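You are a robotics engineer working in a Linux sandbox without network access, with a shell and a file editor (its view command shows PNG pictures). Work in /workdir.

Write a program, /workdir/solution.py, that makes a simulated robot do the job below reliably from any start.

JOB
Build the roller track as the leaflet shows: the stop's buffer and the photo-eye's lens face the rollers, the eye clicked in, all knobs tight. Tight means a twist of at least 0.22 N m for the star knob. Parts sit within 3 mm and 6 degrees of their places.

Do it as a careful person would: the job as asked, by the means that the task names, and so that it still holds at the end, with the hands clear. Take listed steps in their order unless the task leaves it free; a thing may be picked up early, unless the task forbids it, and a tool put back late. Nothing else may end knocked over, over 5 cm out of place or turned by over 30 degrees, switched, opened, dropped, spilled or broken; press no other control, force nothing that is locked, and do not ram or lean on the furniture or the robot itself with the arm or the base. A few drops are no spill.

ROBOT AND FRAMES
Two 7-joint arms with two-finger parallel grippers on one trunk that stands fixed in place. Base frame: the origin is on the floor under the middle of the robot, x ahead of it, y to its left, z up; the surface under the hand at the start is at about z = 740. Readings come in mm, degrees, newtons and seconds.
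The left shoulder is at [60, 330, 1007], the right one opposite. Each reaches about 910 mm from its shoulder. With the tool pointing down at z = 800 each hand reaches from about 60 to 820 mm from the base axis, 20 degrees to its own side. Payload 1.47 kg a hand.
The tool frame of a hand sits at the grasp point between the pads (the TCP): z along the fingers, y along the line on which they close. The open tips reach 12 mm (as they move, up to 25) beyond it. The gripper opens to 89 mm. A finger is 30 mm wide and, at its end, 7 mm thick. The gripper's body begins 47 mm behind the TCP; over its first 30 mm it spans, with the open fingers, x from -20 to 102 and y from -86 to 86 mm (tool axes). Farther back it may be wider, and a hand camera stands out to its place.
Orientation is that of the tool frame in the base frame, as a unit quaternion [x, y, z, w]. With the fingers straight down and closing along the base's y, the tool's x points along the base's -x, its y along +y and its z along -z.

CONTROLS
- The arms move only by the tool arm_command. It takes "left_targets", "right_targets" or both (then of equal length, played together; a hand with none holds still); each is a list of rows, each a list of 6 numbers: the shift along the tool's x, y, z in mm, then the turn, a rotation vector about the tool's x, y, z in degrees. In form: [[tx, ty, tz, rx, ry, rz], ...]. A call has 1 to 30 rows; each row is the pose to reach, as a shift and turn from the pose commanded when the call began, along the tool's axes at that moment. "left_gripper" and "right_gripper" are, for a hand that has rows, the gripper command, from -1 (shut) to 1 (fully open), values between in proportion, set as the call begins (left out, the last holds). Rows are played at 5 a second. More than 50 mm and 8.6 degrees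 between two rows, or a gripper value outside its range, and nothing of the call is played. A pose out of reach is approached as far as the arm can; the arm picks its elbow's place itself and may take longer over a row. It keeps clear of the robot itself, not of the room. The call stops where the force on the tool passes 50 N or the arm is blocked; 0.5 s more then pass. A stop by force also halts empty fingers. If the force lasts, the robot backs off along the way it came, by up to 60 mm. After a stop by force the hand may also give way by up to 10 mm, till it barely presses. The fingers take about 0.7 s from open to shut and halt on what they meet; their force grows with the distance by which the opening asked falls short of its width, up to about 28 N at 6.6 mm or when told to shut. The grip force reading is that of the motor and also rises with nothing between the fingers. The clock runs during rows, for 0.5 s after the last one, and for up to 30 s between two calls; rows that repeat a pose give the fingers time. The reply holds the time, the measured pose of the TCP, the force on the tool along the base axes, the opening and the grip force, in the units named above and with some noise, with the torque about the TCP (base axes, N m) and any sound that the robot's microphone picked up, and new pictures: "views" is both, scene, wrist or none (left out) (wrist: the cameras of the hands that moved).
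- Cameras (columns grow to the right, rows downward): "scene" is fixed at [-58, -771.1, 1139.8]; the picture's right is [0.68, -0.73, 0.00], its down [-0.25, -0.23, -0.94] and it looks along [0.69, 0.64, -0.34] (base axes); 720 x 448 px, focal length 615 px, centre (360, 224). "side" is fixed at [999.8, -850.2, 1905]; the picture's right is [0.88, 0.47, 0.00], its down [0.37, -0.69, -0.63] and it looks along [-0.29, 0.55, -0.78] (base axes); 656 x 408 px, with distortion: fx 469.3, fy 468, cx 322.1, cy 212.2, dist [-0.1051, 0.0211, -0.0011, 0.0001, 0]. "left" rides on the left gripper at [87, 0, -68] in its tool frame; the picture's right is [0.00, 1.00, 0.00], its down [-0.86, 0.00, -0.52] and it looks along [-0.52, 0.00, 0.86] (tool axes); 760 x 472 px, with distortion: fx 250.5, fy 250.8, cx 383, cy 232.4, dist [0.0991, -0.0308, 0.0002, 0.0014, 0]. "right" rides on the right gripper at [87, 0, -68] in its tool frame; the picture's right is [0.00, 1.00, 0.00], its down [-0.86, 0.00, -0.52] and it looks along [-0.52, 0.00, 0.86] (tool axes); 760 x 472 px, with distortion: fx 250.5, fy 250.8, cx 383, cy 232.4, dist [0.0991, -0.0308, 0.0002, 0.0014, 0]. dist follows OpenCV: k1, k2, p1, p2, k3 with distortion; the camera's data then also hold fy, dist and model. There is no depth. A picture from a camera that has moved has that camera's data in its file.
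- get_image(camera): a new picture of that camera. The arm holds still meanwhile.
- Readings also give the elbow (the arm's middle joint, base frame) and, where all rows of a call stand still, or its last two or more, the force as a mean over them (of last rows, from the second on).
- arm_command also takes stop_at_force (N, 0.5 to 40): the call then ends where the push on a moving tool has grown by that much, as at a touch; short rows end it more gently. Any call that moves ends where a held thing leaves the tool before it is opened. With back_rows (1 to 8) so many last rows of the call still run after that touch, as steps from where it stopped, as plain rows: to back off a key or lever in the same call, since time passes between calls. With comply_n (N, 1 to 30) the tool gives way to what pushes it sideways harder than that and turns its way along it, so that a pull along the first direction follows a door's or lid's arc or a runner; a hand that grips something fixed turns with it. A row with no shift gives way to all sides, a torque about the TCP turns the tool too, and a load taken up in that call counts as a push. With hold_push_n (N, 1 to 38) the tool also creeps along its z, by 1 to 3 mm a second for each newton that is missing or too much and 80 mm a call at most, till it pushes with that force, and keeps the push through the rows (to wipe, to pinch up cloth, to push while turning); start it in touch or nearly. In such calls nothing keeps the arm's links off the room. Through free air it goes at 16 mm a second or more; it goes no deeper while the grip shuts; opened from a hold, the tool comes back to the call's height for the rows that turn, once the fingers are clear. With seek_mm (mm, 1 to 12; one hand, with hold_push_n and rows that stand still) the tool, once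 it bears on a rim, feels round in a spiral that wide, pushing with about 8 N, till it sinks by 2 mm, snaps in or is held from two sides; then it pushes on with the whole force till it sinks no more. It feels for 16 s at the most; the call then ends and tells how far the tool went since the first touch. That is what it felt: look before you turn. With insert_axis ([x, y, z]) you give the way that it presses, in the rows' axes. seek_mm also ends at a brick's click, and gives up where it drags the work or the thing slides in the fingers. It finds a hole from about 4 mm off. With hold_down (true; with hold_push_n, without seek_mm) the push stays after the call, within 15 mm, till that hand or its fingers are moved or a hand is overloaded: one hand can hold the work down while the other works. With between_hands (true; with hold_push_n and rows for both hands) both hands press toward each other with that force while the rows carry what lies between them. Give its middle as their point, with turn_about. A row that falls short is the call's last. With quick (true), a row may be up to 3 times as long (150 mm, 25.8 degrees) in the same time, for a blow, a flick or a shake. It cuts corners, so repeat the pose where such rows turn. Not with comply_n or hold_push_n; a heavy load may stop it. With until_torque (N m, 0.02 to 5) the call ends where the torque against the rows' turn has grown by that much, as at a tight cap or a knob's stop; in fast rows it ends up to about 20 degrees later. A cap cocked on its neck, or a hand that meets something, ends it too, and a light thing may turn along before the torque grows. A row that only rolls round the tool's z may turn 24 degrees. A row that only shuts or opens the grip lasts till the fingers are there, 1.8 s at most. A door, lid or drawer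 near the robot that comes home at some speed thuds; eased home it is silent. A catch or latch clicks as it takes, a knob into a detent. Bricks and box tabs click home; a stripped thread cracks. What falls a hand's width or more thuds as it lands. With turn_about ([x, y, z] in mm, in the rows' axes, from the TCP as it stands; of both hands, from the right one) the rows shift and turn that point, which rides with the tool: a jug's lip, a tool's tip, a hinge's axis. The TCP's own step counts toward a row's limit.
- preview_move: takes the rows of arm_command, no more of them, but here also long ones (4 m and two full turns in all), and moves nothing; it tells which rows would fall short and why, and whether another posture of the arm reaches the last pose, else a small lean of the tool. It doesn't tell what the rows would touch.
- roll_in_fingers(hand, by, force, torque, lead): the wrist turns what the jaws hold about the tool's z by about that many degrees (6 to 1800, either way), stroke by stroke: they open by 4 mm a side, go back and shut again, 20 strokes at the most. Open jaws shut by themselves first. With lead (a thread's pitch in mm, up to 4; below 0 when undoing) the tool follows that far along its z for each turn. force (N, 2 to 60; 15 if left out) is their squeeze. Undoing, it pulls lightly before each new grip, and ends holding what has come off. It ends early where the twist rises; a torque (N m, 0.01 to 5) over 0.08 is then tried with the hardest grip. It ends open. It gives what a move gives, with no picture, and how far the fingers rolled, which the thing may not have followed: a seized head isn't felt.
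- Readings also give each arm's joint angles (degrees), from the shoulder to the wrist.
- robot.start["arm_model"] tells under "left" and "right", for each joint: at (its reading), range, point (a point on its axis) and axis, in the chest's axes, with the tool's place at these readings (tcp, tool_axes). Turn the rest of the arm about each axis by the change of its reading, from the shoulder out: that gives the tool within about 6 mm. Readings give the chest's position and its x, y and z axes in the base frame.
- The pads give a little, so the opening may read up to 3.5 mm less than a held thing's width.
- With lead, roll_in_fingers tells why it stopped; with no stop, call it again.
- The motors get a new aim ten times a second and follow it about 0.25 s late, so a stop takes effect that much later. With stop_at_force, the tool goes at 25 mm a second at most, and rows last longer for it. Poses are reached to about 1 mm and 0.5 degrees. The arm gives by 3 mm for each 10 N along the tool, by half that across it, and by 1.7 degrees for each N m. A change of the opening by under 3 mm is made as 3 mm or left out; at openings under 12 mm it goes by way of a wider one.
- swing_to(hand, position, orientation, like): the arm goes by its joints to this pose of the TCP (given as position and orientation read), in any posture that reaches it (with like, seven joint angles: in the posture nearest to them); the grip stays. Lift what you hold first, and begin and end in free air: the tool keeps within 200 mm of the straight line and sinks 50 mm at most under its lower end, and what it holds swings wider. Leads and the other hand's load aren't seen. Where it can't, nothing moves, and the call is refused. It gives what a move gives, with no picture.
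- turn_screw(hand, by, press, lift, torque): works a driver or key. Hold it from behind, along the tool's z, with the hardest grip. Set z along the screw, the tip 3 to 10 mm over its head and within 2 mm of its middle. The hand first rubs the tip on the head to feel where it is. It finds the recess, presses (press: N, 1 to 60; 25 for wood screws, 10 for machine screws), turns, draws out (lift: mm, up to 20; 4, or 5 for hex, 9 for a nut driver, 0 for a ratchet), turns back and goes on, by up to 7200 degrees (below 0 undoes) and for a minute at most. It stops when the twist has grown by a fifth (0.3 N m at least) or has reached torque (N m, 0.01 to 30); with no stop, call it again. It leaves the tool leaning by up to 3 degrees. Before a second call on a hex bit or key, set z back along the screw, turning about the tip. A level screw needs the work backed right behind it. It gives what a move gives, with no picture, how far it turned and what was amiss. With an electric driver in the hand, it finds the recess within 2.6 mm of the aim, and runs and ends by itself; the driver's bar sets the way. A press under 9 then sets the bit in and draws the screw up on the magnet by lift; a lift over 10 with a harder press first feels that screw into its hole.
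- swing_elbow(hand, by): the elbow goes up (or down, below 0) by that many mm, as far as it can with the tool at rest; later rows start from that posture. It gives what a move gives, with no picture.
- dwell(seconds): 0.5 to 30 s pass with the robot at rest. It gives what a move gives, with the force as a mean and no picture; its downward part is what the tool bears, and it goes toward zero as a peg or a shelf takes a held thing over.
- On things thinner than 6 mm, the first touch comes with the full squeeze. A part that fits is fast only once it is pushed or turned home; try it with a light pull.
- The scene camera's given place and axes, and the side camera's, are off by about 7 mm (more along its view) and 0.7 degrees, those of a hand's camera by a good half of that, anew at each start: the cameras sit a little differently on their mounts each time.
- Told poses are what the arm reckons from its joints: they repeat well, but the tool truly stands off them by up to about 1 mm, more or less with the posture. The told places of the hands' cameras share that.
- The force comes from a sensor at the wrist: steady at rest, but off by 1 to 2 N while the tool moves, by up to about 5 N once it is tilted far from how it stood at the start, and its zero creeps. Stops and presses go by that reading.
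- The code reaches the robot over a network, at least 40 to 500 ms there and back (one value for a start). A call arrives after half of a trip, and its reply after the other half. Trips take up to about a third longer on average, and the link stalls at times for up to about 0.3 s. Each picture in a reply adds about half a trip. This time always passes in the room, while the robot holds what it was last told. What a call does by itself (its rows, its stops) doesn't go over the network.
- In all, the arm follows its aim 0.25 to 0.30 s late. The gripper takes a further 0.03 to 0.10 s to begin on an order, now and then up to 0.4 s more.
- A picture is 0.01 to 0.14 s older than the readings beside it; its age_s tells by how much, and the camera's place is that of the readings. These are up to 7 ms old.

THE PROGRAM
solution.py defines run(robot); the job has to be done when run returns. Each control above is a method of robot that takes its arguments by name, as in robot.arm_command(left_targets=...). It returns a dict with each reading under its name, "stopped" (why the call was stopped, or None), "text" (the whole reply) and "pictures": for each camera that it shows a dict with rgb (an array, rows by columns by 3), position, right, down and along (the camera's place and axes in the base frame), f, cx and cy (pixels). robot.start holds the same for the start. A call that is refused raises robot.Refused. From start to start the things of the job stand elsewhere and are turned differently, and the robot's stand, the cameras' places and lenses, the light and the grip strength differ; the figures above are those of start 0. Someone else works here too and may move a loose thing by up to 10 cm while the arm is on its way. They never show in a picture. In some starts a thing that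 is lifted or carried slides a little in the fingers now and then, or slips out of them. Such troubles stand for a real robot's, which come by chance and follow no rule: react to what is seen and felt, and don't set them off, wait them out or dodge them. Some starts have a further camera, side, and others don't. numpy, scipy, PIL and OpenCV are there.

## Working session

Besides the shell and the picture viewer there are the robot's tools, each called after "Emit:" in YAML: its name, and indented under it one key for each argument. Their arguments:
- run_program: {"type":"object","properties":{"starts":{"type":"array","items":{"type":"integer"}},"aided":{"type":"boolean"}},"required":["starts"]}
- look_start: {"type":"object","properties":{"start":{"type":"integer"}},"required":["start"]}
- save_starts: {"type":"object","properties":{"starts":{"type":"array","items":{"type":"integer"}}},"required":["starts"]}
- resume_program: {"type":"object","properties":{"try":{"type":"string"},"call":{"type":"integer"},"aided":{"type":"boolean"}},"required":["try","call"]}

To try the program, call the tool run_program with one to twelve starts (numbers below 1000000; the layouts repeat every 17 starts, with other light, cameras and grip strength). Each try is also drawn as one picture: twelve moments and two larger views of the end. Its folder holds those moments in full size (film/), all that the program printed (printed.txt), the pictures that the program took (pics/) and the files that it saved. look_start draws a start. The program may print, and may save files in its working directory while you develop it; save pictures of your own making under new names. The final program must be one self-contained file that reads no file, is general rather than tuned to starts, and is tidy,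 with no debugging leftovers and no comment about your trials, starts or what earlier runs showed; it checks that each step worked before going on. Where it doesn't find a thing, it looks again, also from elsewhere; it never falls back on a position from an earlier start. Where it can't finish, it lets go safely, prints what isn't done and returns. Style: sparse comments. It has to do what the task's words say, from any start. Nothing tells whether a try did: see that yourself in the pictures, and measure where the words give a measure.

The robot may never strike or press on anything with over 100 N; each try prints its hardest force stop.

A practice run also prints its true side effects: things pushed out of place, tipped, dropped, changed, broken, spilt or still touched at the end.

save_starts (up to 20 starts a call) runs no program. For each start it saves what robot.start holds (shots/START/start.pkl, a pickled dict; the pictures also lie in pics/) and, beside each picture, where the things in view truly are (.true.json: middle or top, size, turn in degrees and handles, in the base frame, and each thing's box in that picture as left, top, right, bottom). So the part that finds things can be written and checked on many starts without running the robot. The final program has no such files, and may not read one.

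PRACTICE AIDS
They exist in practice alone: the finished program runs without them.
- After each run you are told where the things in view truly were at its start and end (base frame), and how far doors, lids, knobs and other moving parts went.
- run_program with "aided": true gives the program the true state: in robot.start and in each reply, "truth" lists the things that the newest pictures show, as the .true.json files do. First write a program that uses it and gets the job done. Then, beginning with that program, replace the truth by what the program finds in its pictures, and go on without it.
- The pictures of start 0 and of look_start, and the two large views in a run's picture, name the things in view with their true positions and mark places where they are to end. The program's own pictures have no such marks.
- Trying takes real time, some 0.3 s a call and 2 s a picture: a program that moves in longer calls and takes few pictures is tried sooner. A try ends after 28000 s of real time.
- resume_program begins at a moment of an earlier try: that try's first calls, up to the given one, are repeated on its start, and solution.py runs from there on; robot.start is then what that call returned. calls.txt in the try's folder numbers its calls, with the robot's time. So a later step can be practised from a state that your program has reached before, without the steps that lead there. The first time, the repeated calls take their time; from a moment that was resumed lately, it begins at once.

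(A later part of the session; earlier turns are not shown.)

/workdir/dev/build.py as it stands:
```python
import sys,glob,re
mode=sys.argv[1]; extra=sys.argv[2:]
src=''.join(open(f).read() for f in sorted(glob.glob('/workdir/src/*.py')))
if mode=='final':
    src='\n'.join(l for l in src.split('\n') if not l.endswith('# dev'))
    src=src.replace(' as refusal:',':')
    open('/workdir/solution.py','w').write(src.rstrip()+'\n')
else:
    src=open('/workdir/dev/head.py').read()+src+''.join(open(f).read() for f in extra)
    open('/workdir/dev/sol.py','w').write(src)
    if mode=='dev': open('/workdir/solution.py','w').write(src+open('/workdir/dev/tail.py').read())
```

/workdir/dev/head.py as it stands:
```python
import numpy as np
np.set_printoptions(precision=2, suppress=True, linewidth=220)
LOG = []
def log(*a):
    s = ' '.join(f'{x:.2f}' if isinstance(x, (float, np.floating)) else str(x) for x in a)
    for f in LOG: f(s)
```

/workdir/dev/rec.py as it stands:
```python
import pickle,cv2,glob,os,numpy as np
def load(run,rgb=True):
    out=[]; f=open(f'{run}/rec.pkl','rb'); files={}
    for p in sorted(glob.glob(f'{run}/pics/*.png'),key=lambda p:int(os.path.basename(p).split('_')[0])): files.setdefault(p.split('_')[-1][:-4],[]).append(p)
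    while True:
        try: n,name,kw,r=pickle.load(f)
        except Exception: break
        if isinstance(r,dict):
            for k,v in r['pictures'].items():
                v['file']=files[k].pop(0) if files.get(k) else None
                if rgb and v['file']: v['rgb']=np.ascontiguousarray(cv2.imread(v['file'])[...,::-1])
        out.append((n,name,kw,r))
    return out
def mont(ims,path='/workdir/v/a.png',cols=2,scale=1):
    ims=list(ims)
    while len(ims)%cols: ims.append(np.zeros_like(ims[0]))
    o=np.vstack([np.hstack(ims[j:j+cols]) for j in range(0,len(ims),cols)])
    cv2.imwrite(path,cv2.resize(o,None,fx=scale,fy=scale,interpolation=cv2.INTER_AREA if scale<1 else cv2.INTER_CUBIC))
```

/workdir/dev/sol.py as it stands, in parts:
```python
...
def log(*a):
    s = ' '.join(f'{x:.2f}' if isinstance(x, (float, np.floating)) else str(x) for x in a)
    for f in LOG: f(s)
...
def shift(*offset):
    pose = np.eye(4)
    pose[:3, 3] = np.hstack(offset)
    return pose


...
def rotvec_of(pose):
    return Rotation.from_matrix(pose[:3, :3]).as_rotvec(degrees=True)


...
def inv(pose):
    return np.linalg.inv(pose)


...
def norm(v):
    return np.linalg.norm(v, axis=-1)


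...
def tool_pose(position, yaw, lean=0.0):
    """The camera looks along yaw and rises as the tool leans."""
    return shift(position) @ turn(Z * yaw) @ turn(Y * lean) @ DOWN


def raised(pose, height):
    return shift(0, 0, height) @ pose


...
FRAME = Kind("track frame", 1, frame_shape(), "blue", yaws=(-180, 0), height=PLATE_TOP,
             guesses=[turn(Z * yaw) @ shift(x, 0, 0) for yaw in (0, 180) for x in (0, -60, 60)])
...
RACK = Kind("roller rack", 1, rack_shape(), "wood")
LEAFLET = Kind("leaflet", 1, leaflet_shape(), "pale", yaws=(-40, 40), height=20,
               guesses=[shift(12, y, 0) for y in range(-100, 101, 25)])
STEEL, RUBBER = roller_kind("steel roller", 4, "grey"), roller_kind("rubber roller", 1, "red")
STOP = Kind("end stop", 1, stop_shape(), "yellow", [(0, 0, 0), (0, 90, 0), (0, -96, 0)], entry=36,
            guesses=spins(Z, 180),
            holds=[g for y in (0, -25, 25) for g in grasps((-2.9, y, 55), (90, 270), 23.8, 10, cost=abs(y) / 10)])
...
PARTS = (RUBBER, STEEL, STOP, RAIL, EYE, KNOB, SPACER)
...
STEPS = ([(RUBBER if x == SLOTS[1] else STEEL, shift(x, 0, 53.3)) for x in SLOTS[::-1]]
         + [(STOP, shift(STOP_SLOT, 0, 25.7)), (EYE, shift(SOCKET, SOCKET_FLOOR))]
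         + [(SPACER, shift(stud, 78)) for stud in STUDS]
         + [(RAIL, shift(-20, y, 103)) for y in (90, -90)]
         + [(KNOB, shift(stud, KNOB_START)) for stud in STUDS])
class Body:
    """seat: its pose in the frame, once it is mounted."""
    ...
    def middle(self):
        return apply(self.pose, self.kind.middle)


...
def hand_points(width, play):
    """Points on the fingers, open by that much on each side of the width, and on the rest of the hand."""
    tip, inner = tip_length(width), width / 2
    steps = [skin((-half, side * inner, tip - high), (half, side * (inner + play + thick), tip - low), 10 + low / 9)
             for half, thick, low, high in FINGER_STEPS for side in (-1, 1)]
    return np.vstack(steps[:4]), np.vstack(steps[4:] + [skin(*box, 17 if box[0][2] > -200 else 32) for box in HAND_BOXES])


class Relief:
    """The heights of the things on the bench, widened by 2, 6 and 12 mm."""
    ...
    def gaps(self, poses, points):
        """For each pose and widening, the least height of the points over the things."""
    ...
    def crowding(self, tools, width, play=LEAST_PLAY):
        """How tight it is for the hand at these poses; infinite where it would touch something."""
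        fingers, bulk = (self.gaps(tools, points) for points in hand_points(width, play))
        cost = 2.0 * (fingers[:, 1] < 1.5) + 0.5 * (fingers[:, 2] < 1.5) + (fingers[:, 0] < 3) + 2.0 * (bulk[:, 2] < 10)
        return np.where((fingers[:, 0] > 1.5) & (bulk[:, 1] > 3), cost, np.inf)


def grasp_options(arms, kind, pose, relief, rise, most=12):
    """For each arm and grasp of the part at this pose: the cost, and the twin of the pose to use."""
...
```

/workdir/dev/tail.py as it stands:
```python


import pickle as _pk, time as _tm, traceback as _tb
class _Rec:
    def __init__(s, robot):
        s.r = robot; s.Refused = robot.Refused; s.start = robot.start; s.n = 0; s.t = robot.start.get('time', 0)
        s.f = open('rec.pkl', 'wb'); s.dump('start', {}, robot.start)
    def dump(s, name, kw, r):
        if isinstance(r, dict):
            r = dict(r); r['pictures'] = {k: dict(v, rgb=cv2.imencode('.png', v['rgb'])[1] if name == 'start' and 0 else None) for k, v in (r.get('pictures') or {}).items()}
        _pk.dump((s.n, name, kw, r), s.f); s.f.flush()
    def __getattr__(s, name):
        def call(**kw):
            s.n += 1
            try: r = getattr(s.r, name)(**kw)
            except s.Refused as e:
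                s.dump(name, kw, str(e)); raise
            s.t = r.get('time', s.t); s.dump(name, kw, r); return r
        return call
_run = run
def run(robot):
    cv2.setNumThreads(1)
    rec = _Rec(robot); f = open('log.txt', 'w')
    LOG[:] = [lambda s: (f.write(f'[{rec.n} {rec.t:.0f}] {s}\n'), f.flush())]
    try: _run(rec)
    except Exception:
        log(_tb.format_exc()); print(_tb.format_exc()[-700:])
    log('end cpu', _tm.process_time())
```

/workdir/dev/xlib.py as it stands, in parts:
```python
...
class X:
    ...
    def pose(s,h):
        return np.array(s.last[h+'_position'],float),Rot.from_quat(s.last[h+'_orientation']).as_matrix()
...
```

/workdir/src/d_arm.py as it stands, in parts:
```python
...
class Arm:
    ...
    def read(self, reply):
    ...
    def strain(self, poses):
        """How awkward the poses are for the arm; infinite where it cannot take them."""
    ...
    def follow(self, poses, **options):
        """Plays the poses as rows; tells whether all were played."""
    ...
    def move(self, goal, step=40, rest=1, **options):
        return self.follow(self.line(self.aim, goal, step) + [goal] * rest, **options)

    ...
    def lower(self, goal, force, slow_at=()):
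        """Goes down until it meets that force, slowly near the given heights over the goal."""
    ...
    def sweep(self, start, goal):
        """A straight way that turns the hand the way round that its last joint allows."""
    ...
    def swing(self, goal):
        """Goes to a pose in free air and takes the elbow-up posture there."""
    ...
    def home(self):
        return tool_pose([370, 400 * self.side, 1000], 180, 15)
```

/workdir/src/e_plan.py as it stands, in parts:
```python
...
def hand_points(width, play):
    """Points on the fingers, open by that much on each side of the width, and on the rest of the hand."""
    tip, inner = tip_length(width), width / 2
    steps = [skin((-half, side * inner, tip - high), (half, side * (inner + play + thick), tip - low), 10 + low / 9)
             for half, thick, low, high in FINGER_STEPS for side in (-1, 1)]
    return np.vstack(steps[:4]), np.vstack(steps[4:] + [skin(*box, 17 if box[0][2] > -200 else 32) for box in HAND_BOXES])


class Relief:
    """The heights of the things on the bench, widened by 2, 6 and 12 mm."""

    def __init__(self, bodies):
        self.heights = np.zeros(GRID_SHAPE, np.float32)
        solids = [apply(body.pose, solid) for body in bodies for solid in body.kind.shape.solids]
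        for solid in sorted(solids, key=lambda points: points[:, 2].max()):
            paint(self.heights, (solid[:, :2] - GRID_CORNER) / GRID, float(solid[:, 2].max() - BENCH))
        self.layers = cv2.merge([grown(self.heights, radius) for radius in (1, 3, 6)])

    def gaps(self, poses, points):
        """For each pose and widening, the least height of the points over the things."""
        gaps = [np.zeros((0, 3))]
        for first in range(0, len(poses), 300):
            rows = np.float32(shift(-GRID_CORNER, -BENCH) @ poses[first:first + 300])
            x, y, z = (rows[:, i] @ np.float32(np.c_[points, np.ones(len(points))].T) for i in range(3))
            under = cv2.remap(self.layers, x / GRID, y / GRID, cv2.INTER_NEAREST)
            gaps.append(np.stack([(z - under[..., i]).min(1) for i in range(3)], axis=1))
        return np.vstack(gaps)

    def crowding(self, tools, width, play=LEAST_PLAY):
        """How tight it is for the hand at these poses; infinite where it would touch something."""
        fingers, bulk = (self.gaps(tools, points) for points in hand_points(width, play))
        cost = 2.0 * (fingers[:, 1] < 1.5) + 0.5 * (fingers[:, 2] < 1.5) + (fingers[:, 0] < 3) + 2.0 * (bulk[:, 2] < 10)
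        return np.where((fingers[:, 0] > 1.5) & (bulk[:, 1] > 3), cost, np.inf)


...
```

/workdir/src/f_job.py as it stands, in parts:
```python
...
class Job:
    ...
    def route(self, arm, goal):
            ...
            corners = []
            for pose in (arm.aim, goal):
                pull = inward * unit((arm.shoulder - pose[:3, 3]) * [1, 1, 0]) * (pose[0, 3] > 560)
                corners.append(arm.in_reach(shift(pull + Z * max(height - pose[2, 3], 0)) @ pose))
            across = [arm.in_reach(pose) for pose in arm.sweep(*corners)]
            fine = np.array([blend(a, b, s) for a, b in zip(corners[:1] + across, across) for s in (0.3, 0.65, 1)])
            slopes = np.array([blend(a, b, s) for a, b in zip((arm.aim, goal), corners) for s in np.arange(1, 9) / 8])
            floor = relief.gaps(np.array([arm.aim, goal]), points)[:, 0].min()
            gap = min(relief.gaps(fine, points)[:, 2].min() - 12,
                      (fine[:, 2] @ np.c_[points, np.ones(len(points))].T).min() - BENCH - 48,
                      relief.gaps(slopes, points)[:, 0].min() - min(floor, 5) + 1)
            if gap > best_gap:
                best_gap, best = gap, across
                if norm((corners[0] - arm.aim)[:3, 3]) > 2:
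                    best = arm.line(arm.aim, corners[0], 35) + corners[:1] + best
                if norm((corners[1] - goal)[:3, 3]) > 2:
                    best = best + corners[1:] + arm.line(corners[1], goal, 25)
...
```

```bash
cd /workdir/dev; cat > t.py <<'E'
from off import *
KN={k.name:k for k in (FRAME,RACK,LEAFLET)+PARTS}
D=pickle.load(open('det2.pkl','rb'))
run='/workdir/runs/006_start37'; bs,o=D[run]; R=load(run,False)
class Rb: start=R[0][3]
arms=[Arm(Rb,n) for n in('left','right')]
B=[Body(KN[n],P) for n,P in bs]; f=B[0]
b=[x for x in B if x.kind is STOP][0]; print(b.pose,f.pose)
for x,(k,s) in zip([x for x in B if x.kind in(STEEL,RUBBER)],STEPS): x.pose=f.pose@s
rel=Relief([x for x in B if x is not b])
for P,r in ((b.pose,60),(f.pose@STEPS[5][1],48)):
    c,_=grasp_options(arms,STOP,P,rel,r); print(np.isfinite(c).reshape(2,-1).sum(1),np.nonzero(np.isfinite(c))[0])
    T=P@STOP.grasps; print(np.isfinite(rel.crowding(T,23.8)).sum(),[np.isfinite(a.strain(T)).sum() for a in arms])
E
python3 t.py
```

```text
[[ -1.     0.     0.   538.51]
 [ -0.    -1.     0.    76.98]
 [  0.     0.     1.   740.38]
 [  0.     0.     0.     1.  ]] [[ -0.02   1.    -0.   670.78]
 [ -1.    -0.02   0.    10.49]
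 [  0.     0.     1.   739.91]
 [  0.     0.     0.     1.  ]]
[0 0] []
0 [np.int64(192), np.int64(157)]
[48 82] [  2  47  48  49  50  51  52  53  54  55  56  57  58  61  62  64  65  66  67 108 109 110 111 112 113 114 115 116 117 118 119 120 121 122 125 126 176 177 179 180 181 182 183 184 185 186 189 190 224 225 227 228 229 230
 231 232 233 234 235 236 237 238 239 240 241 242 243 244 245 246 247 248 249 250 253 254 288 289 290 291 292 293 294 295 296 297 298 299 300 301 302 303 304 305 306 307 308 309 310 311 312 313 314 317 318 356 357 358
 359 360 361 362 363 364 365 366 367 368 369 370 371 372 373 374 375 376 377 378 381 382]
179 [np.int64(63), np.int64(92)]
```

```bash
cd /workdir/dev; cat >> t.py <<'E'
T=b.pose@STOP.grasps
for pts in hand_points(23.8,3.5):
    g=rel.gaps(T,pts); print(g[:12].T)
print([(x.kind.name,x.middle()) for x in B if norm(x.middle()-b.middle())<200])
E
python3 t.py | tail -8
```

```text
179 [np.int64(63), np.int64(92)]
[[ -4.79  -0.93  -6.55  -2.41  -3.4    0.6   -0.4   -0.4   -5.51  -1.55  -1.43  -3.65]
 [ -7.38  -3.51  -6.55  -2.41  -3.4    0.6   -0.4   -0.4   -5.51  -1.55  -1.43  -3.65]
 [-17.99 -14.13 -17.16 -13.02 -14.38 -10.38 -11.38 -11.38 -16.39 -12.43 -12.31 -14.53]]
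[[ -2.98   0.88 -15.19  27.53  23.58  27.58  26.58  26.58  21.34  25.3   25.43  23.2 ]
 [-16.02 -12.16 -20.25  15.03  23.58  27.58  26.58  26.58  21.34  25.3   25.43  23.2 ]
 [-16.06 -12.2  -31.87 -11.05  23.58  27.58  -4.7   26.58  21.34  25.3   25.43  23.2 ]]
[('track frame', array([693.57,  10.07, 805.81])), ('steel roller', array([670.03, -29.5 , 793.21])), ('steel roller', array([671.15,  30.49, 793.21])), ('steel roller', array([672.26,  90.48, 793.2 ])), ('steel roller', array([673.38, 150.47, 793.2 ])), ('end stop', array([541.5 ,  76.98, 773.37])), ('spacer', array([518.22, -73.28, 755.78]))]
```

```bash
cd /workdir && python3 - <<'E'
p='src/e_plan.py'; s=open(p).read()
s=s.replace("widened by 2, 6 and 12 mm","widened by 0, 2, 6 and 12 mm").replace("for radius in (1, 3, 6)","for radius in (0, 1, 3, 6)")
s=s.replace("np.zeros((0, 3))","np.zeros((0, 4))").replace("for i in range(3)], axis=1))","for i in range(4)], axis=1))")
s=s.replace('''        cost = 2.0 * (fingers[:, 1] < 1.5) + 0.5 * (fingers[:, 2] < 1.5) + (fingers[:, 0] < 3) + 2.0 * (bulk[:, 2] < 10)
        return np.where((fingers[:, 0] > 1.5) & (bulk[:, 1] > 3), cost, np.inf)''','''        cost = (fingers < [3, 1.5, 1.5, 1.5]) @ [1, 5, 1.5, 0.3] + (bulk < [0, 0, 3, 10]) @ [0, 0, 6, 1.5]
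        return np.where((fingers[:, 0] > 1.5) & (bulk[:, 1] > 2), cost, np.inf)''')
s=s.replace("10 + low / 9)","7.6 + low / 7)")
open(p,'w').write(s)
p='src/f_job.py'; s=open(p).read()
s=s.replace("relief.gaps(fine, points)[:, 2]","relief.gaps(fine, points)[:, 3]")
open(p,'w').write(s)
E
python3 dev/build.py dev; cd dev; python3 simplan.py
```

```text
34 0 2  | stee l1/8>8 | stee l2/13>13 | stee l2/13>13 | rubb l1/11>13 | stee l1/8>13 | end  l0/8>8 | phot r21/0>0@366,-402 r13/60>30 | spac l3/15>15 | spac r3/15>15 | spac r4/15>15 | spac r4/15>15 | guid r1/15>15 | guid r0/0>0 | star l0/8>8 | star r0/8>8 | star r0/8>8 | star l0/0>0
36 2 2  | stee l1/8>8 | stee l2/13>13 | stee l2/13>13 | rubb l2/13>18 | stee l1/7>13 | end  l3/8>8 | phot r22/0>0@482,-538 r15/38>52@370,195 r0/0>0 | spac r3/15>15 | spac r2/0>0 | spac r4/22>22 | spac r3/15>15 | guid r0/0>0 | guid r8/0>0 | star r0/8>8 | star r0/8>8 | star r0/8>8 | star r4/15>15
37 3 2  | stee l1/8>13 | stee l1/8>13 | stee l2/13>13 | rubb l3/13>13 | stee l1/8>13 | end  r8/0>0 | phot r19/38>52@475,165 r3/15>15 | spac l4/22>22 | spac r3/22>22 | spac r4/15>15 | spac r5/22>22 | guid r15/45>45 | guid r0/0>0 | star l0/15>15 | star r0/15>15 | star r0/8>8 | star r0/15>15
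44 10 2  | stee l1/8>8 | stee l1/8>13 | stee l2/10>10 | rubb l1/8>13 | stee r5/8>13 | end  r0/8>8 | phot r17/52>38@370,105 r1/8>8 | spac r3/8>8 | spac r4/15>15 | spac l3/15>15 | spac r4/15>15 | guid r0/0>0 | guid NOPLAN | star r0/8>8 | star r0/8>8 | star r0/8>8 | star r0/8>8
47 13 2  | stee l0/7>8 | stee l1/19>18 | stee l2/13>13 | rubb l1/5>13 | stee l1/8>13 | end  r0/8>8 | phot r20/30>60@430,60 l3/15>15 | spac l4/15>15 | spac r5/37>37 | spac r7/45>45 | spac r4/15>15 | guid l1/8>8 | guid NOPLAN | star l0/8>8 | star r0/22>22 | star r2/22>22 | star r0/8>8
48 14 2  | stee l1/13>8 | stee l2/13>13 | stee l2/13>13 | rubb l5/13>13 | stee l1/8>13 | end  r0/8>8 | phot r35/45>45@513,-500 r20/38>52@460,105 r6/22>22 | spac l2/0>0 | spac r4/22>22 | spac r4/15>15 | spac none | guid l6/37>37 | guid r2/0>0 | star l2/8>8 | star r0/22>22 | star r0/15>15 | star r0/22>22
49 15 1  | stee l1/8>8 | stee l1/8>13 | stee l2/13>13 | rubb l6/22>24 | stee l1/8>13 | end  r0/8>8 | phot r22/30>60@415,105 r2/15>15 | spac r4/37>37 | spac r4/30>30 | spac r4/8>8 | spac r4/8>8 | guid l5/22>22 | guid r0/0>0 | star r3/37>37 | star r0/15>15 | star r0/8>8 | star r0/8>8
50 16 1  | stee l0/7>8 | stee l1/8>13 | stee l2/13>13 | rubb l1/8>13 | stee none | end  l0/8>8 | phot r15/52>38@310,60 l0/8>8 | spac l3/15>15 | spac r4/15>15 | spac r2/0>0 | spac r4/15>15 | guid r0/8>8 | guid r0/0>0 | star r0/8>8 | star r0/8>8 | star r0/8>8 | star r0/8>8
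```

Emit:
run_program:
  starts: [51,53]

```text
start 51: the program ran to its end; ended at 373 s after 203 calls; force stops 0; side effects: track roller0 is still touched; picture: runs/008_start51/film.png
truly, at the start (base frame, mm): track frame middle [562.0, 77.0, 802.0], turned -91.0 degrees; steel roller middle [599.0, 388.0, 770.0], turned 8.0 degrees; rubber roller middle [799.0, 453.0, 759.0], turned -150.0 degrees; steel roller middle [480.0, 372.0, 770.0], turned 8.0 degrees; steel roller middle [658.0, 396.0, 770.0], turned 8.0 degrees; steel roller middle [539.0, 380.0, 770.0], turned 8.0 degrees; end stop middle [340.0, -146.0, 773.0], turned 178.0 degrees; guide rail middle [570.0, -495.0, 749.0], turned -3.0 degrees; spacer middle [508.0, -150.0, 756.0], turned -97.0 degrees; spacer middle [396.0, -112.0, 756.0], turned -71.0 degrees; guide rail middle [617.0, -232.0, 749.0], turned 180.0 degrees; spacer middle [589.0, -436.0, 756.0], turned 98.0 degrees; spacer middle [655.0, -326.0, 756.0], turned 77.0 degrees; photo-eye middle [689.0, -164.0, 750.0], turned -47.0 degrees; star knob middle [561.0, -134.0, 755.0], turned 72.0 degrees; star knob middle [597.0, -304.0, 755.0], turned 97.0 degrees
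truly, at the end (base frame, mm): track frame middle [562.0, 77.0, 802.0], turned -91.0 degrees; steel roller middle [373.0, 399.0, 982.0], turned 92.0 degrees; rubber roller middle [799.0, 453.0, 759.0], turned -150.0 degrees; steel roller middle [478.0, 372.0, 770.0], turned 8.0 degrees; steel roller middle [536.0, -23.0, 793.0], turned 89.0 degrees; steel roller middle [538.0, 380.0, 770.0], turned 8.0 degrees; end stop middle [340.0, -146.0, 773.0], turned 178.0 degrees; guide rail middle [570.0, -495.0, 749.0], turned -3.0 degrees; spacer middle [508.0, -150.0, 756.0], turned -97.0 degrees; spacer middle [396.0, -112.0, 756.0], turned -71.0 degrees; guide rail middle [617.0, -232.0, 749.0], turned 180.0 degrees; spacer middle [589.0, -436.0, 756.0], turned 98.0 degrees; spacer middle [655.0, -326.0, 756.0], turned 77.0 degrees; photo-eye middle [689.0, -164.0, 750.0], turned -47.0 degrees; star knob middle [561.0, -134.0, 755.0], turned 72.0 degrees; star knob middle [597.0, -304.0, 755.0], turned 97.0 degrees
1 the steel roller does not go in
Not done: holding

start 53: the program ran to its end; ended at 331 s after 175 calls; force stops 0; side effects: track roller1 is still touched; picture: runs/008_start53/film.png
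truly, at the start (base frame, mm): track frame middle [509.0, -55.0, 802.0], turned -87.0 degrees; steel roller middle [591.0, 312.0, 770.0], turned -4.0 degrees; rubber roller middle [808.0, 249.0, 762.0], turned -93.0 degrees; steel roller middle [397.0, 322.0, 759.0], turned 179.0 degrees; steel roller middle [651.0, 309.0, 770.0], turned -4.0 degrees; steel roller middle [532.0, 316.0, 770.0], turned -4.0 degrees; end stop middle [341.0, 22.0, 773.0], turned 178.0 degrees; guide rail middle [506.0, -288.0, 749.0], turned 1.0 degrees; spacer middle [742.0, -524.0, 756.0], turned 49.0 degrees; spacer middle [338.0, -219.0, 756.0], turned 75.0 degrees; guide rail middle [502.0, -356.0, 749.0], turned 4.0 degrees; spacer middle [719.0, -371.0, 756.0], turned 160.0 degrees; spacer middle [642.0, -486.0, 756.0], turned -7.0 degrees; photo-eye middle [665.0, -571.0, 750.0], turned 83.0 degrees; star knob middle [428.0, -467.0, 755.0], turned 14.0 degrees; star knob middle [791.0, -361.0, 755.0], turned 166.0 degrees
truly, at the end (base frame, mm): track frame middle [509.0, -55.0, 802.0], turned -87.0 degrees; steel roller middle [591.0, 312.0, 770.0], turned -4.0 degrees; rubber roller middle [375.0, 400.0, 977.0], turned -90.0 degrees; steel roller middle [491.0, -156.0, 793.0], turned -87.0 degrees; steel roller middle [489.0, -96.0, 793.0], turned -87.0 degrees; steel roller middle [485.0, -36.0, 793.0], turned -87.0 degrees; end stop middle [341.0, 22.0, 773.0], turned 178.0 degrees; guide rail middle [506.0, -288.0, 749.0], turned 1.0 degrees; spacer middle [742.0, -524.0, 756.0], turned 49.0 degrees; spacer middle [338.0, -219.0, 756.0], turned 75.0 degrees; guide rail middle [502.0, -356.0, 749.0], turned 4.0 degrees; spacer middle [719.0, -371.0, 756.0], turned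 160.0 degrees; spacer middle [642.0, -486.0, 756.0], turned -7.0 degrees; photo-eye middle [665.0, -571.0, 750.0], turned 83.0 degrees; star knob middle [428.0, -467.0, 755.0], turned 14.0 degrees; star knob middle [791.0, -361.0, 755.0], turned 166.0 degrees
3 the rubber roller does not go in
Not done: holding
```

```bash
cd /workdir; grep -v '   ? ' runs/008_start51/log.txt | cut -c1-200 | head -100
```

```text
[4 9]   route left [500. 400. 950.] inward 0 height 800 gap 146.15 4
[6 12]   route left [650. 400. 950.] inward 0 height 800 gap 145.03 4
[8 14]   route left [470. 130. 960.] inward 0 height 800 gap 145.32 9
[10 18]   route left [500. 147. 940.] inward 0 height 800 gap 139.06 12
[12 23]   route left [500. 207. 940.] inward 0 height 800 gap 136.88 26
[14 30]   route left [540. 127. 930.] inward 0 height 800 gap 123.91 19
[16 36]   route left [590. 187. 915.] inward 0 height 800 gap 110.41 3
[18 39]   route left [ 370.  400. 1000.] inward 0 height 800 gap 113.13 9
[19 42]   route right [ 500. -400.  950.] inward 0 height 800 gap 146.15 4
[21 44]   route right [ 650. -400.  950.] inward 0 height 800 gap 145.03 4
[23 47]   route right [ 470. -130.  960.] inward 0 height 800 gap 145.32 9
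[25 51]   route right [500.  18. 940.] inward 0 height 800 gap 139.06 12
[27 56]   route right [500. -42. 940.] inward 0 height 800 gap 136.88 26
[29 64]   route right [540.  38. 930.] inward 0 height 800 gap 123.91 19
[31 69]   route right [590. -22. 915.] inward 0 height 800 gap 110.41 3
[33 72] calibrated [-0.34  0.36 -8.5  -0.42  0.65  0.31  0.13 -7.13  2.15 -0.78  0.19 -0.39] [0.54 0.55 0.79]
[33 72] frame 0.76 [538.54  76.68 744.82] -90.61
[33 72] have track frame [562.45  77.16 810.32] -90.61
[33 72] have leaflet [843.31  10.72 873.33] -1.36
[33 72] have roller rack [598.54 388.62 760.11] 7.72
[33 72] have rubber roller [798.82 452.45 760.1 ] 30.63
[33 72] have steel roller [479.58 372.29 772.91] 7.96
[33 72] have steel roller [657.65 396.61 771.82] 7.78
[33 72] have steel roller [539.15 380.44 772.61] 7.54
[33 72] have steel roller [598.13 388.   773.43] 7.15
[33 72] have end stop [ 338.41 -146.57  775.14] 178.39
[33 72] have guide rail [ 568.44 -496.41  749.71] 176.60
[33 72] have guide rail [ 616.04 -232.72  753.87] 179.54
[33 72]   eye support [ 2.   -0.22 -0.24 -2.65]
[33 72] have photo-eye [ 690.23 -167.44  751.2 ] 36.40
[33 72] have star knob [ 562.39 -136.48  754.32] 21.57
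[33 72] have star knob [ 559.2  -365.4   753.91] 17.02
[33 72] have star knob [ 423.95 -227.15  754.38] -5.77
[33 72] have star knob [ 596.59 -305.5   754.22] -7.35
[33 72] have spacer [ 588.65 -436.42  756.23] -0.01
[33 72] have spacer [ 508.1  -151.44  755.91] 0.00
[33 72] have spacer [ 654.39 -325.43  756.43] 0.00
[33 72] have spacer [ 394.81 -113.63  756.11] 0.00
[33 72] move steel roller [100.    0.   53.3] left cost 8.09 from [657.65 396.61 771.82] to [538.37 -22.72 799.24] lean 7.07
[33 72]   route right [ 370. -400. 1000.] inward 0 height 800 gap 84.97 12
[34 105]   route left [660.29 399.12 848.56] inward 0 height 800 gap 34.32 14
[36 110]   seen steel roller 0.54 [ 0.81 -0.88 -0.86] [ 2.26  0.31 -1.51]
[39 115]   gripped 38.00 [ 0.35 -0.31  0.02] [-0.21  0.13  0.64]
[40 116]   route left [536.55 -22.51 852.28] inward 0 height 925 gap 4.06 22
[42 122]   load 0.58 [ 1.75 -0.83 -4.03] [ 0.12  2.66 -0.82]
[42 122]   frame 0.71 [-0.62  1.32 -1.84] [ 0.12 -0.01  0.11]
[44 124]   load 0.63 [ 0.18 -0.03 -0.77] [-0.02  0.17  0.29]
[44 124]   frame 0.79 [-0.51  0.61  1.47] [-0.11  0.03  0.06]
[45 126]    settle [-0.33  0.17  0.44] [-0.18  0.25 -0.29]
[46 127]    settle [ 0.47 -0.33 -0.26] [ 0.25 -0.1   0.3 ]
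[47 128]    settle [-0.13  0.07  0.24] [-0.06  0.24 -0.28]
[48 131]   stop left stopped in row 11 (left hand): the force on the tool changed by as muc [537.9 -23.1 811.2] [-0.8  0.1 -1.6]
[48 131]   lowered (0, 0) left 4.34 of 24 [0.03 0.87 4.34] [-0.8  0.1 -1.6] [-0.02 -0.11 -0.03]
[49 133]   stop left stopped in row 7 (left hand): the force on the tool changed by as much [538.  -22.9 811.1] [-0.3 -0.1 -0.1]
[49 133]   pressed left 4.24 [-0.3 -0.1 -0.1] 
[52 136]   load 0.70 [ 0.02 -0.12  0.69] [-0.01 -1.89 -0.05]
[52 136]   frame 0.84 [ 0.01 -0.    1.58] [-0.14  0.03  0.02]
[53 138]    settle [-0.6  -0.51  0.84] [-0.06  0.38 -0.14]
[54 139]    settle [-0.    0.49 -0.16] [-0.41  0.04 -0.16]
[55 140]    settle [-0.3  -0.21 -0.66] [-0.07 -0.31 -0.14]
[56 143]   stop left stopped in row 12 (left hand): the force on the tool changed by as muc [536.6 -23.3 811.1] [-0.3 -0.2 -1.9]
[56 143]   lowered (0, 0) left 3.54 of 24 [0.11 0.   3.54] [-0.3 -0.2 -1.9] [ 0.03 -0.06 -0.01]
[57 145]   stop left stopped in row 6 (left hand): the force on the tool changed by as much [537.8 -23.6 810.9] [-1.1  0.2 -0.5]
[57 145]   pressed left 3.34 [-1.1  0.2 -0.5] 
[60 148]   load 0.65 [ 0.15 -0.02  0.61] [-0.01  0.13  0.07]
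[60 148]   frame 0.80 [0.22 0.02 1.45] [-0.13  0.03  0.  ]
[61 149]    settle [0.38 0.63 0.18] [-0.07  0.14 -0.33]
[62 150]    settle [-0.22 -0.07 -0.02] [-0.1   0.02  0.24]
[63 152]    settle [-0.52 -0.17 -0.42] [-0.1   0.02  0.24]
[64 155]   stop left stopped in row 12 (left hand): the force on the tool changed by as muc [537.1 -23.3 810.8] [-0.3  0.4 -1.9]
[64 155]   lowered (0.9, 0) left 2.78 of 24 [-1.04  0.67  2.78] [-0.3  0.4 -1.9] [0.02 0.   0.2 ]
[65 156]   stop left stopped in row 6 (left hand): the force on the tool changed by as much [537.7 -23.5 810.9] [-1.4  2.5 -0.4]
[65 156]   pressed left 2.88 [-1.4  2.5 -0.4] 
[68 160]   load 0.64 [-0.02 -0.03  0.13] [ 0.01  0.26 -0.07]
[68 160]   frame 0.80 [-0.15  0.1   1.52] [-0.13  0.01 -0.02]
[69 161]    settle [-0.15 -0.02 -0.07] [0.03 0.11 0.45]
[70 162]    settle [-0.15 -0.22  0.03] [-0.05  0.11 -0.12]
[71 163]    settle [ 0.05 -0.02  0.33] [-0.05  0.11 -0.12]
[72 167]   stop left stopped in row 13 (left hand): the force on the tool changed by as muc [536.9 -22.9 810.8] [-0.8 -0.1 -1.5]
[72 167]   lowered (-0.9, 0) left 2.53 of 24 [0.52 0.35 2.53] [-0.8 -0.1 -1.5] [-0.02 -0.14  0.04]
[73 168]   stop left stopped in row 6 (left hand): the force on the tool changed by as much [537.8 -23.  810.6] [-0.7 -0.4  0. ]
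[73 168]   pressed left 2.33 [-0.7 -0.4  0. ] 
[76 172]   load 0.61 [-0.24  0.07 -0.55] [0.   0.81 0.03]
[76 172]   frame 0.80 [ 0.2  -0.11  1.59] [-0.14  0.04  0.01]
[77 173]    settle [-0.67 -0.45  0.28] [-0.09  0.1   0.06]
[78 174]    settle [0.13 0.55 0.18] [-0.09  0.1   0.06]
[79 175]    settle [0.53 0.05 0.18] [-0.09  0.1   0.06]
[80 179]   stop left stopped in row 12 (left hand): the force on the tool changed by as muc [538.2 -23.5 810.6] [-0.6  0.3 -2. ]
[80 179]   lowered (0, 0.9) left 2.78 of 24 [0.05 0.33 2.78] [-0.6  0.3 -2. ] [-0.01 -0.09  0.01]
[81 180]   stop left stopped in row 6 (left hand): the force on the tool changed by as much [538.6 -23.5 810.5] [-0.5  0.1 -0.3]
[81 180]   pressed left 2.68 [-0.5  0.1 -0.3] 
[84 184]   load 0.61 [ 0.09  0.03 -1.39] [-0.03  0.29  0.29]
[84 184]   frame 0.80 [-0.2   0.09  1.65] [-0.1   0.05 -0.03]
[85 185]    settle [-0.38  0.34 -0.28] [-0.23 -0.03  0.13]
[86 186]    settle [ 0.12 -0.16  0.52] [0.11 0.42 0.26]
[87 188]    settle [ 0.32 -0.56 -0.08] [ 0.11 -0.49  0.14]
[88 190]   stop left stopped in row 12 (left hand): the force on the tool changed by as muc [536.3 -23.5 810.7] [-1.6  0.5  0.1]
[88 190]   lowered (0, -0.9) left 4.22 of 24 [0.26 0.12 4.22] [-1.6  0.5  0.1] [ 0.01 -0.34  0.05]
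[89 192]   stop left stopped in row 6 (left hand): the force on the tool changed by as much [536.4 -23.5 810.5] [-1.3  0.4  0.5]
[89 192]   pressed left 4.02 [-1.3  0.4  0.5] 
```

```bash
cd /workdir && grep -v '   ? \|have\|route' runs/008_start53/log.txt | cut -c1-200 | head -75
```

```text
[33 71] calibrated [ 3.59 -0.26  5.54 -0.12 -0.27  0.3  -2.07  0.63 -1.2  -0.14  0.07  0.13] [0.28 0.21 0.14]
[33 71] frame 0.83 [485.3  -56.1  740.81] -87.02
[33 71]   eye support [0 0 0 0]
[33 71] move steel roller [100.    0.   53.3] left cost 7.57 from [397.74 322.52 760.9 ] to [ 490.57 -156.08  793.89] lean 7.94
[36 109]   seen steel roller 0.59 [-0.46 -0.57  2.42] [-2.09  0.03 -0.03]
[39 114]   gripped 38.10 [-0.32  0.14 -0.06] [0.12 0.31 0.05]
[42 122]   load 0.74 [-0.23  0.4   0.96] [-0.01 -0.58  0.04]
[42 122]   frame 0.84 [0.38 0.21 0.12] [-0.01  0.01 -0.01]
[43 123]    settle [0.3  0.51 0.13] [0.3  0.25 0.35]
[44 124]    settle [-0.8  -0.59  0.23] [-0.11 -0.22 -0.25]
[45 125]    settle [ 0.3   0.51 -0.17] [-0.03 -0.22  0.33]
[46 128]   stop left stopped in row 12 (left hand): the force on the tool changed by as muc [ 489.1 -156.4  814.1] [ 0.1  0.  -1.8]
[46 128]   lowered (0, 0) left 2.13 of 24 [0.21 0.49 2.13] [ 0.1  0.  -1.8] [0.01 0.01 0.01]
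[47 130]   stop left stopped in row 6 (left hand): the force on the tool changed by as much [ 489.3 -156.2  813.2] [ 0.3  0.8 -1.6]
[47 130]   pressed left 1.23 [ 0.3  0.8 -1.6] 
[50 134]   frame 0.84 [-0.09  0.05  1.05] [-0.05  0.05 -0.01]
[50 134]   verify steel roller 0.80 [ 0.92 -0.14  2.64] [ 1.48  0.   -0.2 ]
[50 134] move steel roller [40.   0.  53.3] left cost 8.70 from [651.17 308.5  770.52] to [487.64 -96.32 793.3 ] lean 12.78
[52 140]   seen steel roller 0.57 [-0.66 -0.77 -2.93] [-3.02  0.2   1.13]
[55 146]   gripped 38.10 [ 0.37 -0.28  1.06] [-0.82  0.22  0.96]
[58 153]   load 0.73 [ 2.2   0.35 -3.99] [-0.09  4.73  0.63]
[58 153]   frame 0.81 [-0.55 -0.13  0.65] [-0.04  0.05  0.03]
[60 155]   load 0.70 [ 0.19 -0.02  0.07] [-0.   -0.01  0.01]
[60 155]   frame 0.80 [-0.21  0.23  0.58] [-0.03  0.05  0.01]
[61 156]    settle [ 0.64  0.5  -0.46] [0.04 0.25 0.2 ]
[62 157]    settle [-0.16 -0.7  -0.26] [0.04 0.36 0.08]
[63 158]    settle [-0.16  0.    0.14] [ 0.18 -0.44  0.15]
[64 162]   stop left stopped in row 13 (left hand): the force on the tool changed by as muc [484.5 -93.1 808.5] [ 0.2 -1.  -1.8]
[64 162]   lowered (0, 0) left 1.84 of 24 [-0.11 -0.25  1.84] [ 0.2 -1.  -1.8] [-0.01  0.04 -0.1 ]
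[65 164]   stop left stopped in row 6 (left hand): the force on the tool changed by as much [485.1 -93.2 808.8] [ 0.5 -0.3 -0.5]
[65 164]   pressed left 2.14 [ 0.5 -0.3 -0.5] 
[68 167]   load 0.73 [-0.12  0.02  0.03] [ 0.    0.32 -0.09]
[68 167]   frame 0.78 [-0.01 -0.05  0.5 ] [-0.01  0.04  0.03]
[69 168]    settle [ 0.2  -0.56 -0.34] [ 0.32 -0.26  0.22]
[70 169]    settle [-0.7   0.14 -0.04] [-0.05  0.08  0.3 ]
[71 170]    settle [ 0.2  -0.76 -0.04] [-0.04  0.14 -0.28]
[72 174]   stop left stopped in row 13 (left hand): the force on the tool changed by as muc [485.6 -93.3 808.6] [-0.3 -0.6 -1.6]
[72 174]   lowered (0, 0) left 1.96 of 24 [0.19 0.69 1.96] [-0.3 -0.6 -1.6] [ 0.08 -0.05  0.  ]
[73 176]   stop left stopped in row 6 (left hand): the force on the tool changed by as much [486.8 -93.5 808.5] [-0.3  0.   0.5]
[73 176]   pressed left 1.86 [-0.3  0.   0.5] 
[76 179]   frame 0.83 [ 0.45 -0.11  0.6 ] [-0.01  0.01 -0.01]
[76 179]   verify steel roller 0.68 [1.97 0.56 3.15] [ 1.78 -0.    0.37]
[76 179] move steel roller [-20.    0.   53.3] left cost 8.75 from [531.45 316.12 770.84] to [484.46 -36.08 793.3 ] lean 12.78
[78 184]   seen steel roller 0.52 [-1.25 -0.02 -0.16] [-1.13  0.06  0.78]
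[81 189]   gripped 38.10 [1.03 0.1  0.94] [ 1.26 -0.19  0.46]
[84 197]   load 0.65 [ 0.13  0.47 -0.37] [-0.11  1.42  0.78]
[84 197]   frame 0.80 [-0.09  0.18  0.38] [-0.04 -0.01 -0.01]
[85 198]    settle [ 0.07  0.23 -0.61] [ 0.24 -0.05  0.15]
[86 199]    settle [-0.03  0.33  0.39] [-0.09  0.23 -0.47]
[87 200]    settle [ 0.27 -0.07 -0.21] [ 0.03 -0.52  0.06]
[88 203]   stop left stopped in row 13 (left hand): the force on the tool changed by as muc [482.9 -33.1 811.5] [ 0.4 -0.3 -2. ]
[88 203]   lowered (0, 0) left 1.49 of 24 [0.37 0.15 1.49] [ 0.4 -0.3 -2. ] [ 0.05  0.07 -0.01]
[91 207]   frame 0.78 [-0.25 -0.24  0.75] [-0.05  0.   -0.02]
[91 207]   verify steel roller 0.71 [1.02 0.02 3.09] [1.59 0.   0.41]
[91 207] move rubber roller [-80.    0.   53.3] left cost 8.62 from [807.59 248.69 763.77] to [481.26  24.18 793.3 ] lean 17.96
[93 213]   seen rubber roller 0.83 [ 0.07 -0.48  2.9 ] [-0.13 -2.24 -0.13]
[96 218]   gripped 37.40 [ 1.06  0.61 -0.48] [ 0.35 -0.25  0.79]
[99 225]   load 0.80 [-1.15  0.32  1.02] [-0.05 -0.73  0.2 ]
[99 225]   frame 0.80 [ 0.31 -0.17  0.47] [-0.05 -0.02 -0.02]
[100 227]    settle [ 0.31  0.37 -0.4 ] [-0.2  -0.1   0.41]
[101 228]    settle [0.21 0.07 0.6 ] [ 0.21  0.23 -0.14]
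[102 229]    settle [-0.89 -0.63 -0.1 ] [-0.14 -0.13 -0.04]
[103 232]   stop left stopped in row 12 (left hand): the force on the tool changed by as muc [477.4  27.6 817.7] [-0.2  0.1 -0.6]
[103 232]   lowered (0, 0) left 2.60 of 24 [0.18 0.8  2.6 ] [-0.2  0.1 -0.6] [ 0.06 -0.12  0.03]
[104 234]   stop left stopped in row 6 (left hand): the force on the tool changed by as much [477.1  28.3 817.5] [ 0.   0.1 -1. ]
[104 234]   pressed left 2.40 [ 0.   0.1 -1. ] 
[107 237]   load 0.82 [ 0.3   0.25 -1.35] [ 0.04 -0.5  -0.14]
[107 237]   frame 0.81 [0.25 0.32 0.39] [-0.04 -0.01 -0.  ]
[108 238]    settle [-0.11 -0.4   0.72] [-0.29  0.17  0.13]
[109 239]    settle [-0.41  0.5  -0.28] [ 0.07 -0.29  0.11]
[110 240]    settle [ 0.69 -0.4   0.12] [0.04 0.41 0.16]
[111 243]   stop left stopped in row 11 (left hand): the force on the tool changed by as muc [476.4  27.2 817.5] [ 0.7  0.1 -2. ]
[111 243]   lowered (0, 0) left 3.92 of 24 [ 0.28 -0.43  3.92] [ 0.7  0.1 -2. ] [ 0.04  0.18 -0.04]
[112 245]   stop left stopped in row 6 (left hand): the force on the tool changed by as much [476.3  27.3 817.4] [ 0.6 -0.3 -2.4]
[112 245]   pressed left 3.82 [ 0.6 -0.3 -2.4] 
```

```bash
cd /workdir && cat > dev/x3.py <<'E'
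def run(robot):
    for name,p,yaw,lean in (('left',[560,120,930],200,13),('right',[640,-60,930],100,0)):
        a=Arm(robot,name); a.swing(a.home())
        g=tool_pose(p,yaw,lean); a.follow(a.sweep(a.aim,g)+[g])
        def rep(t): log(t,(a.pose-a.aim)[:3,3],rotvec_of(a.pose@inv(a.aim)),(a.aim-g)[:3,3])
        rep('arrive')
        for i in range(4): a.follow([g]); rep('still')
        for i in range(8): g=raised(g,-3); a.move(g); rep('down3')
        for i in range(3): a.follow([g]*5); rep('still5')
        for i in range(6): g=raised(g,-4.5); a.lower(g,6,(0,)); rep('lower')
        for d in (.3,.3,.3,.3,-.3,-.3,-.3,-.3): g=shift(d,0,0)@g; a.move(g); rep(f'x{d}')
        for d in (.3,.3,.3,.3,-.3,-.3,-.3,-.3): g=shift(0,d,0)@g; a.move(g); rep(f'y{d}')
        g=raised(g,60); a.move(g); g=a.home(); a.follow(a.sweep(a.aim,g))
E
python3 dev/build.py dev dev/x3.py
cd dev; cat > t.py <<'E'
from off import *
R=load('/workdir/runs/008_start53')
ims=[]
for n,name,kw,r in R:
    if n in(36,42,50,58,93,99) : ims.append(r['pictures']['left']['rgb'][...,::-1])
mont(ims)
E
python3 t.py
```

```text
(no output)
```

Emit:
run_program:
  starts: [0]
  aided: true

```text
start 0: the program ran to its end; ended at 116 s after 82 calls; force stops 0; side effects: none; picture: runs/009_start0/film.png
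truly, at the start (base frame, mm): track frame middle [562.0, 77.0, 802.0], turned -91.0 degrees; steel roller middle [599.0, 388.0, 770.0], turned 8.0 degrees; rubber roller middle [799.0, 453.0, 759.0], turned -150.0 degrees; steel roller middle [480.0, 372.0, 770.0], turned 8.0 degrees; steel roller middle [658.0, 396.0, 770.0], turned 8.0 degrees; steel roller middle [539.0, 380.0, 770.0], turned 8.0 degrees; end stop middle [340.0, -146.0, 773.0], turned 178.0 degrees; guide rail middle [570.0, -495.0, 749.0], turned -3.0 degrees; spacer middle [508.0, -150.0, 756.0], turned -97.0 degrees; spacer middle [396.0, -112.0, 756.0], turned -71.0 degrees; guide rail middle [617.0, -232.0, 749.0], turned 180.0 degrees; spacer middle [589.0, -436.0, 756.0], turned 98.0 degrees; spacer middle [655.0, -326.0, 756.0], turned 77.0 degrees; photo-eye middle [689.0, -164.0, 750.0], turned -47.0 degrees; star knob middle [561.0, -134.0, 755.0], turned 72.0 degrees; star knob middle [597.0, -304.0, 755.0], turned 97.0 degrees
truly, at the end (base frame, mm): track frame middle [562.0, 77.0, 802.0], turned -91.0 degrees; steel roller middle [599.0, 388.0, 770.0], turned 8.0 degrees; rubber roller middle [799.0, 453.0, 759.0], turned -150.0 degrees; steel roller middle [480.0, 372.0, 770.0], turned 8.0 degrees; steel roller middle [658.0, 396.0, 770.0], turned 8.0 degrees; steel roller middle [539.0, 380.0, 770.0], turned 8.0 degrees; end stop middle [340.0, -146.0, 773.0], turned 178.0 degrees; guide rail middle [570.0, -495.0, 749.0], turned -3.0 degrees; spacer middle [508.0, -150.0, 756.0], turned -97.0 degrees; spacer middle [396.0, -112.0, 756.0], turned -71.0 degrees; guide rail middle [617.0, -232.0, 749.0], turned 180.0 degrees; spacer middle [589.0, -436.0, 756.0], turned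 98.0 degrees; spacer middle [655.0, -326.0, 756.0], turned 77.0 degrees; photo-eye middle [689.0, -164.0, 750.0], turned -47.0 degrees; star knob middle [561.0, -134.0, 755.0], turned 72.0 degrees; star knob middle [597.0, -304.0, 755.0], turned 97.0 degrees
```

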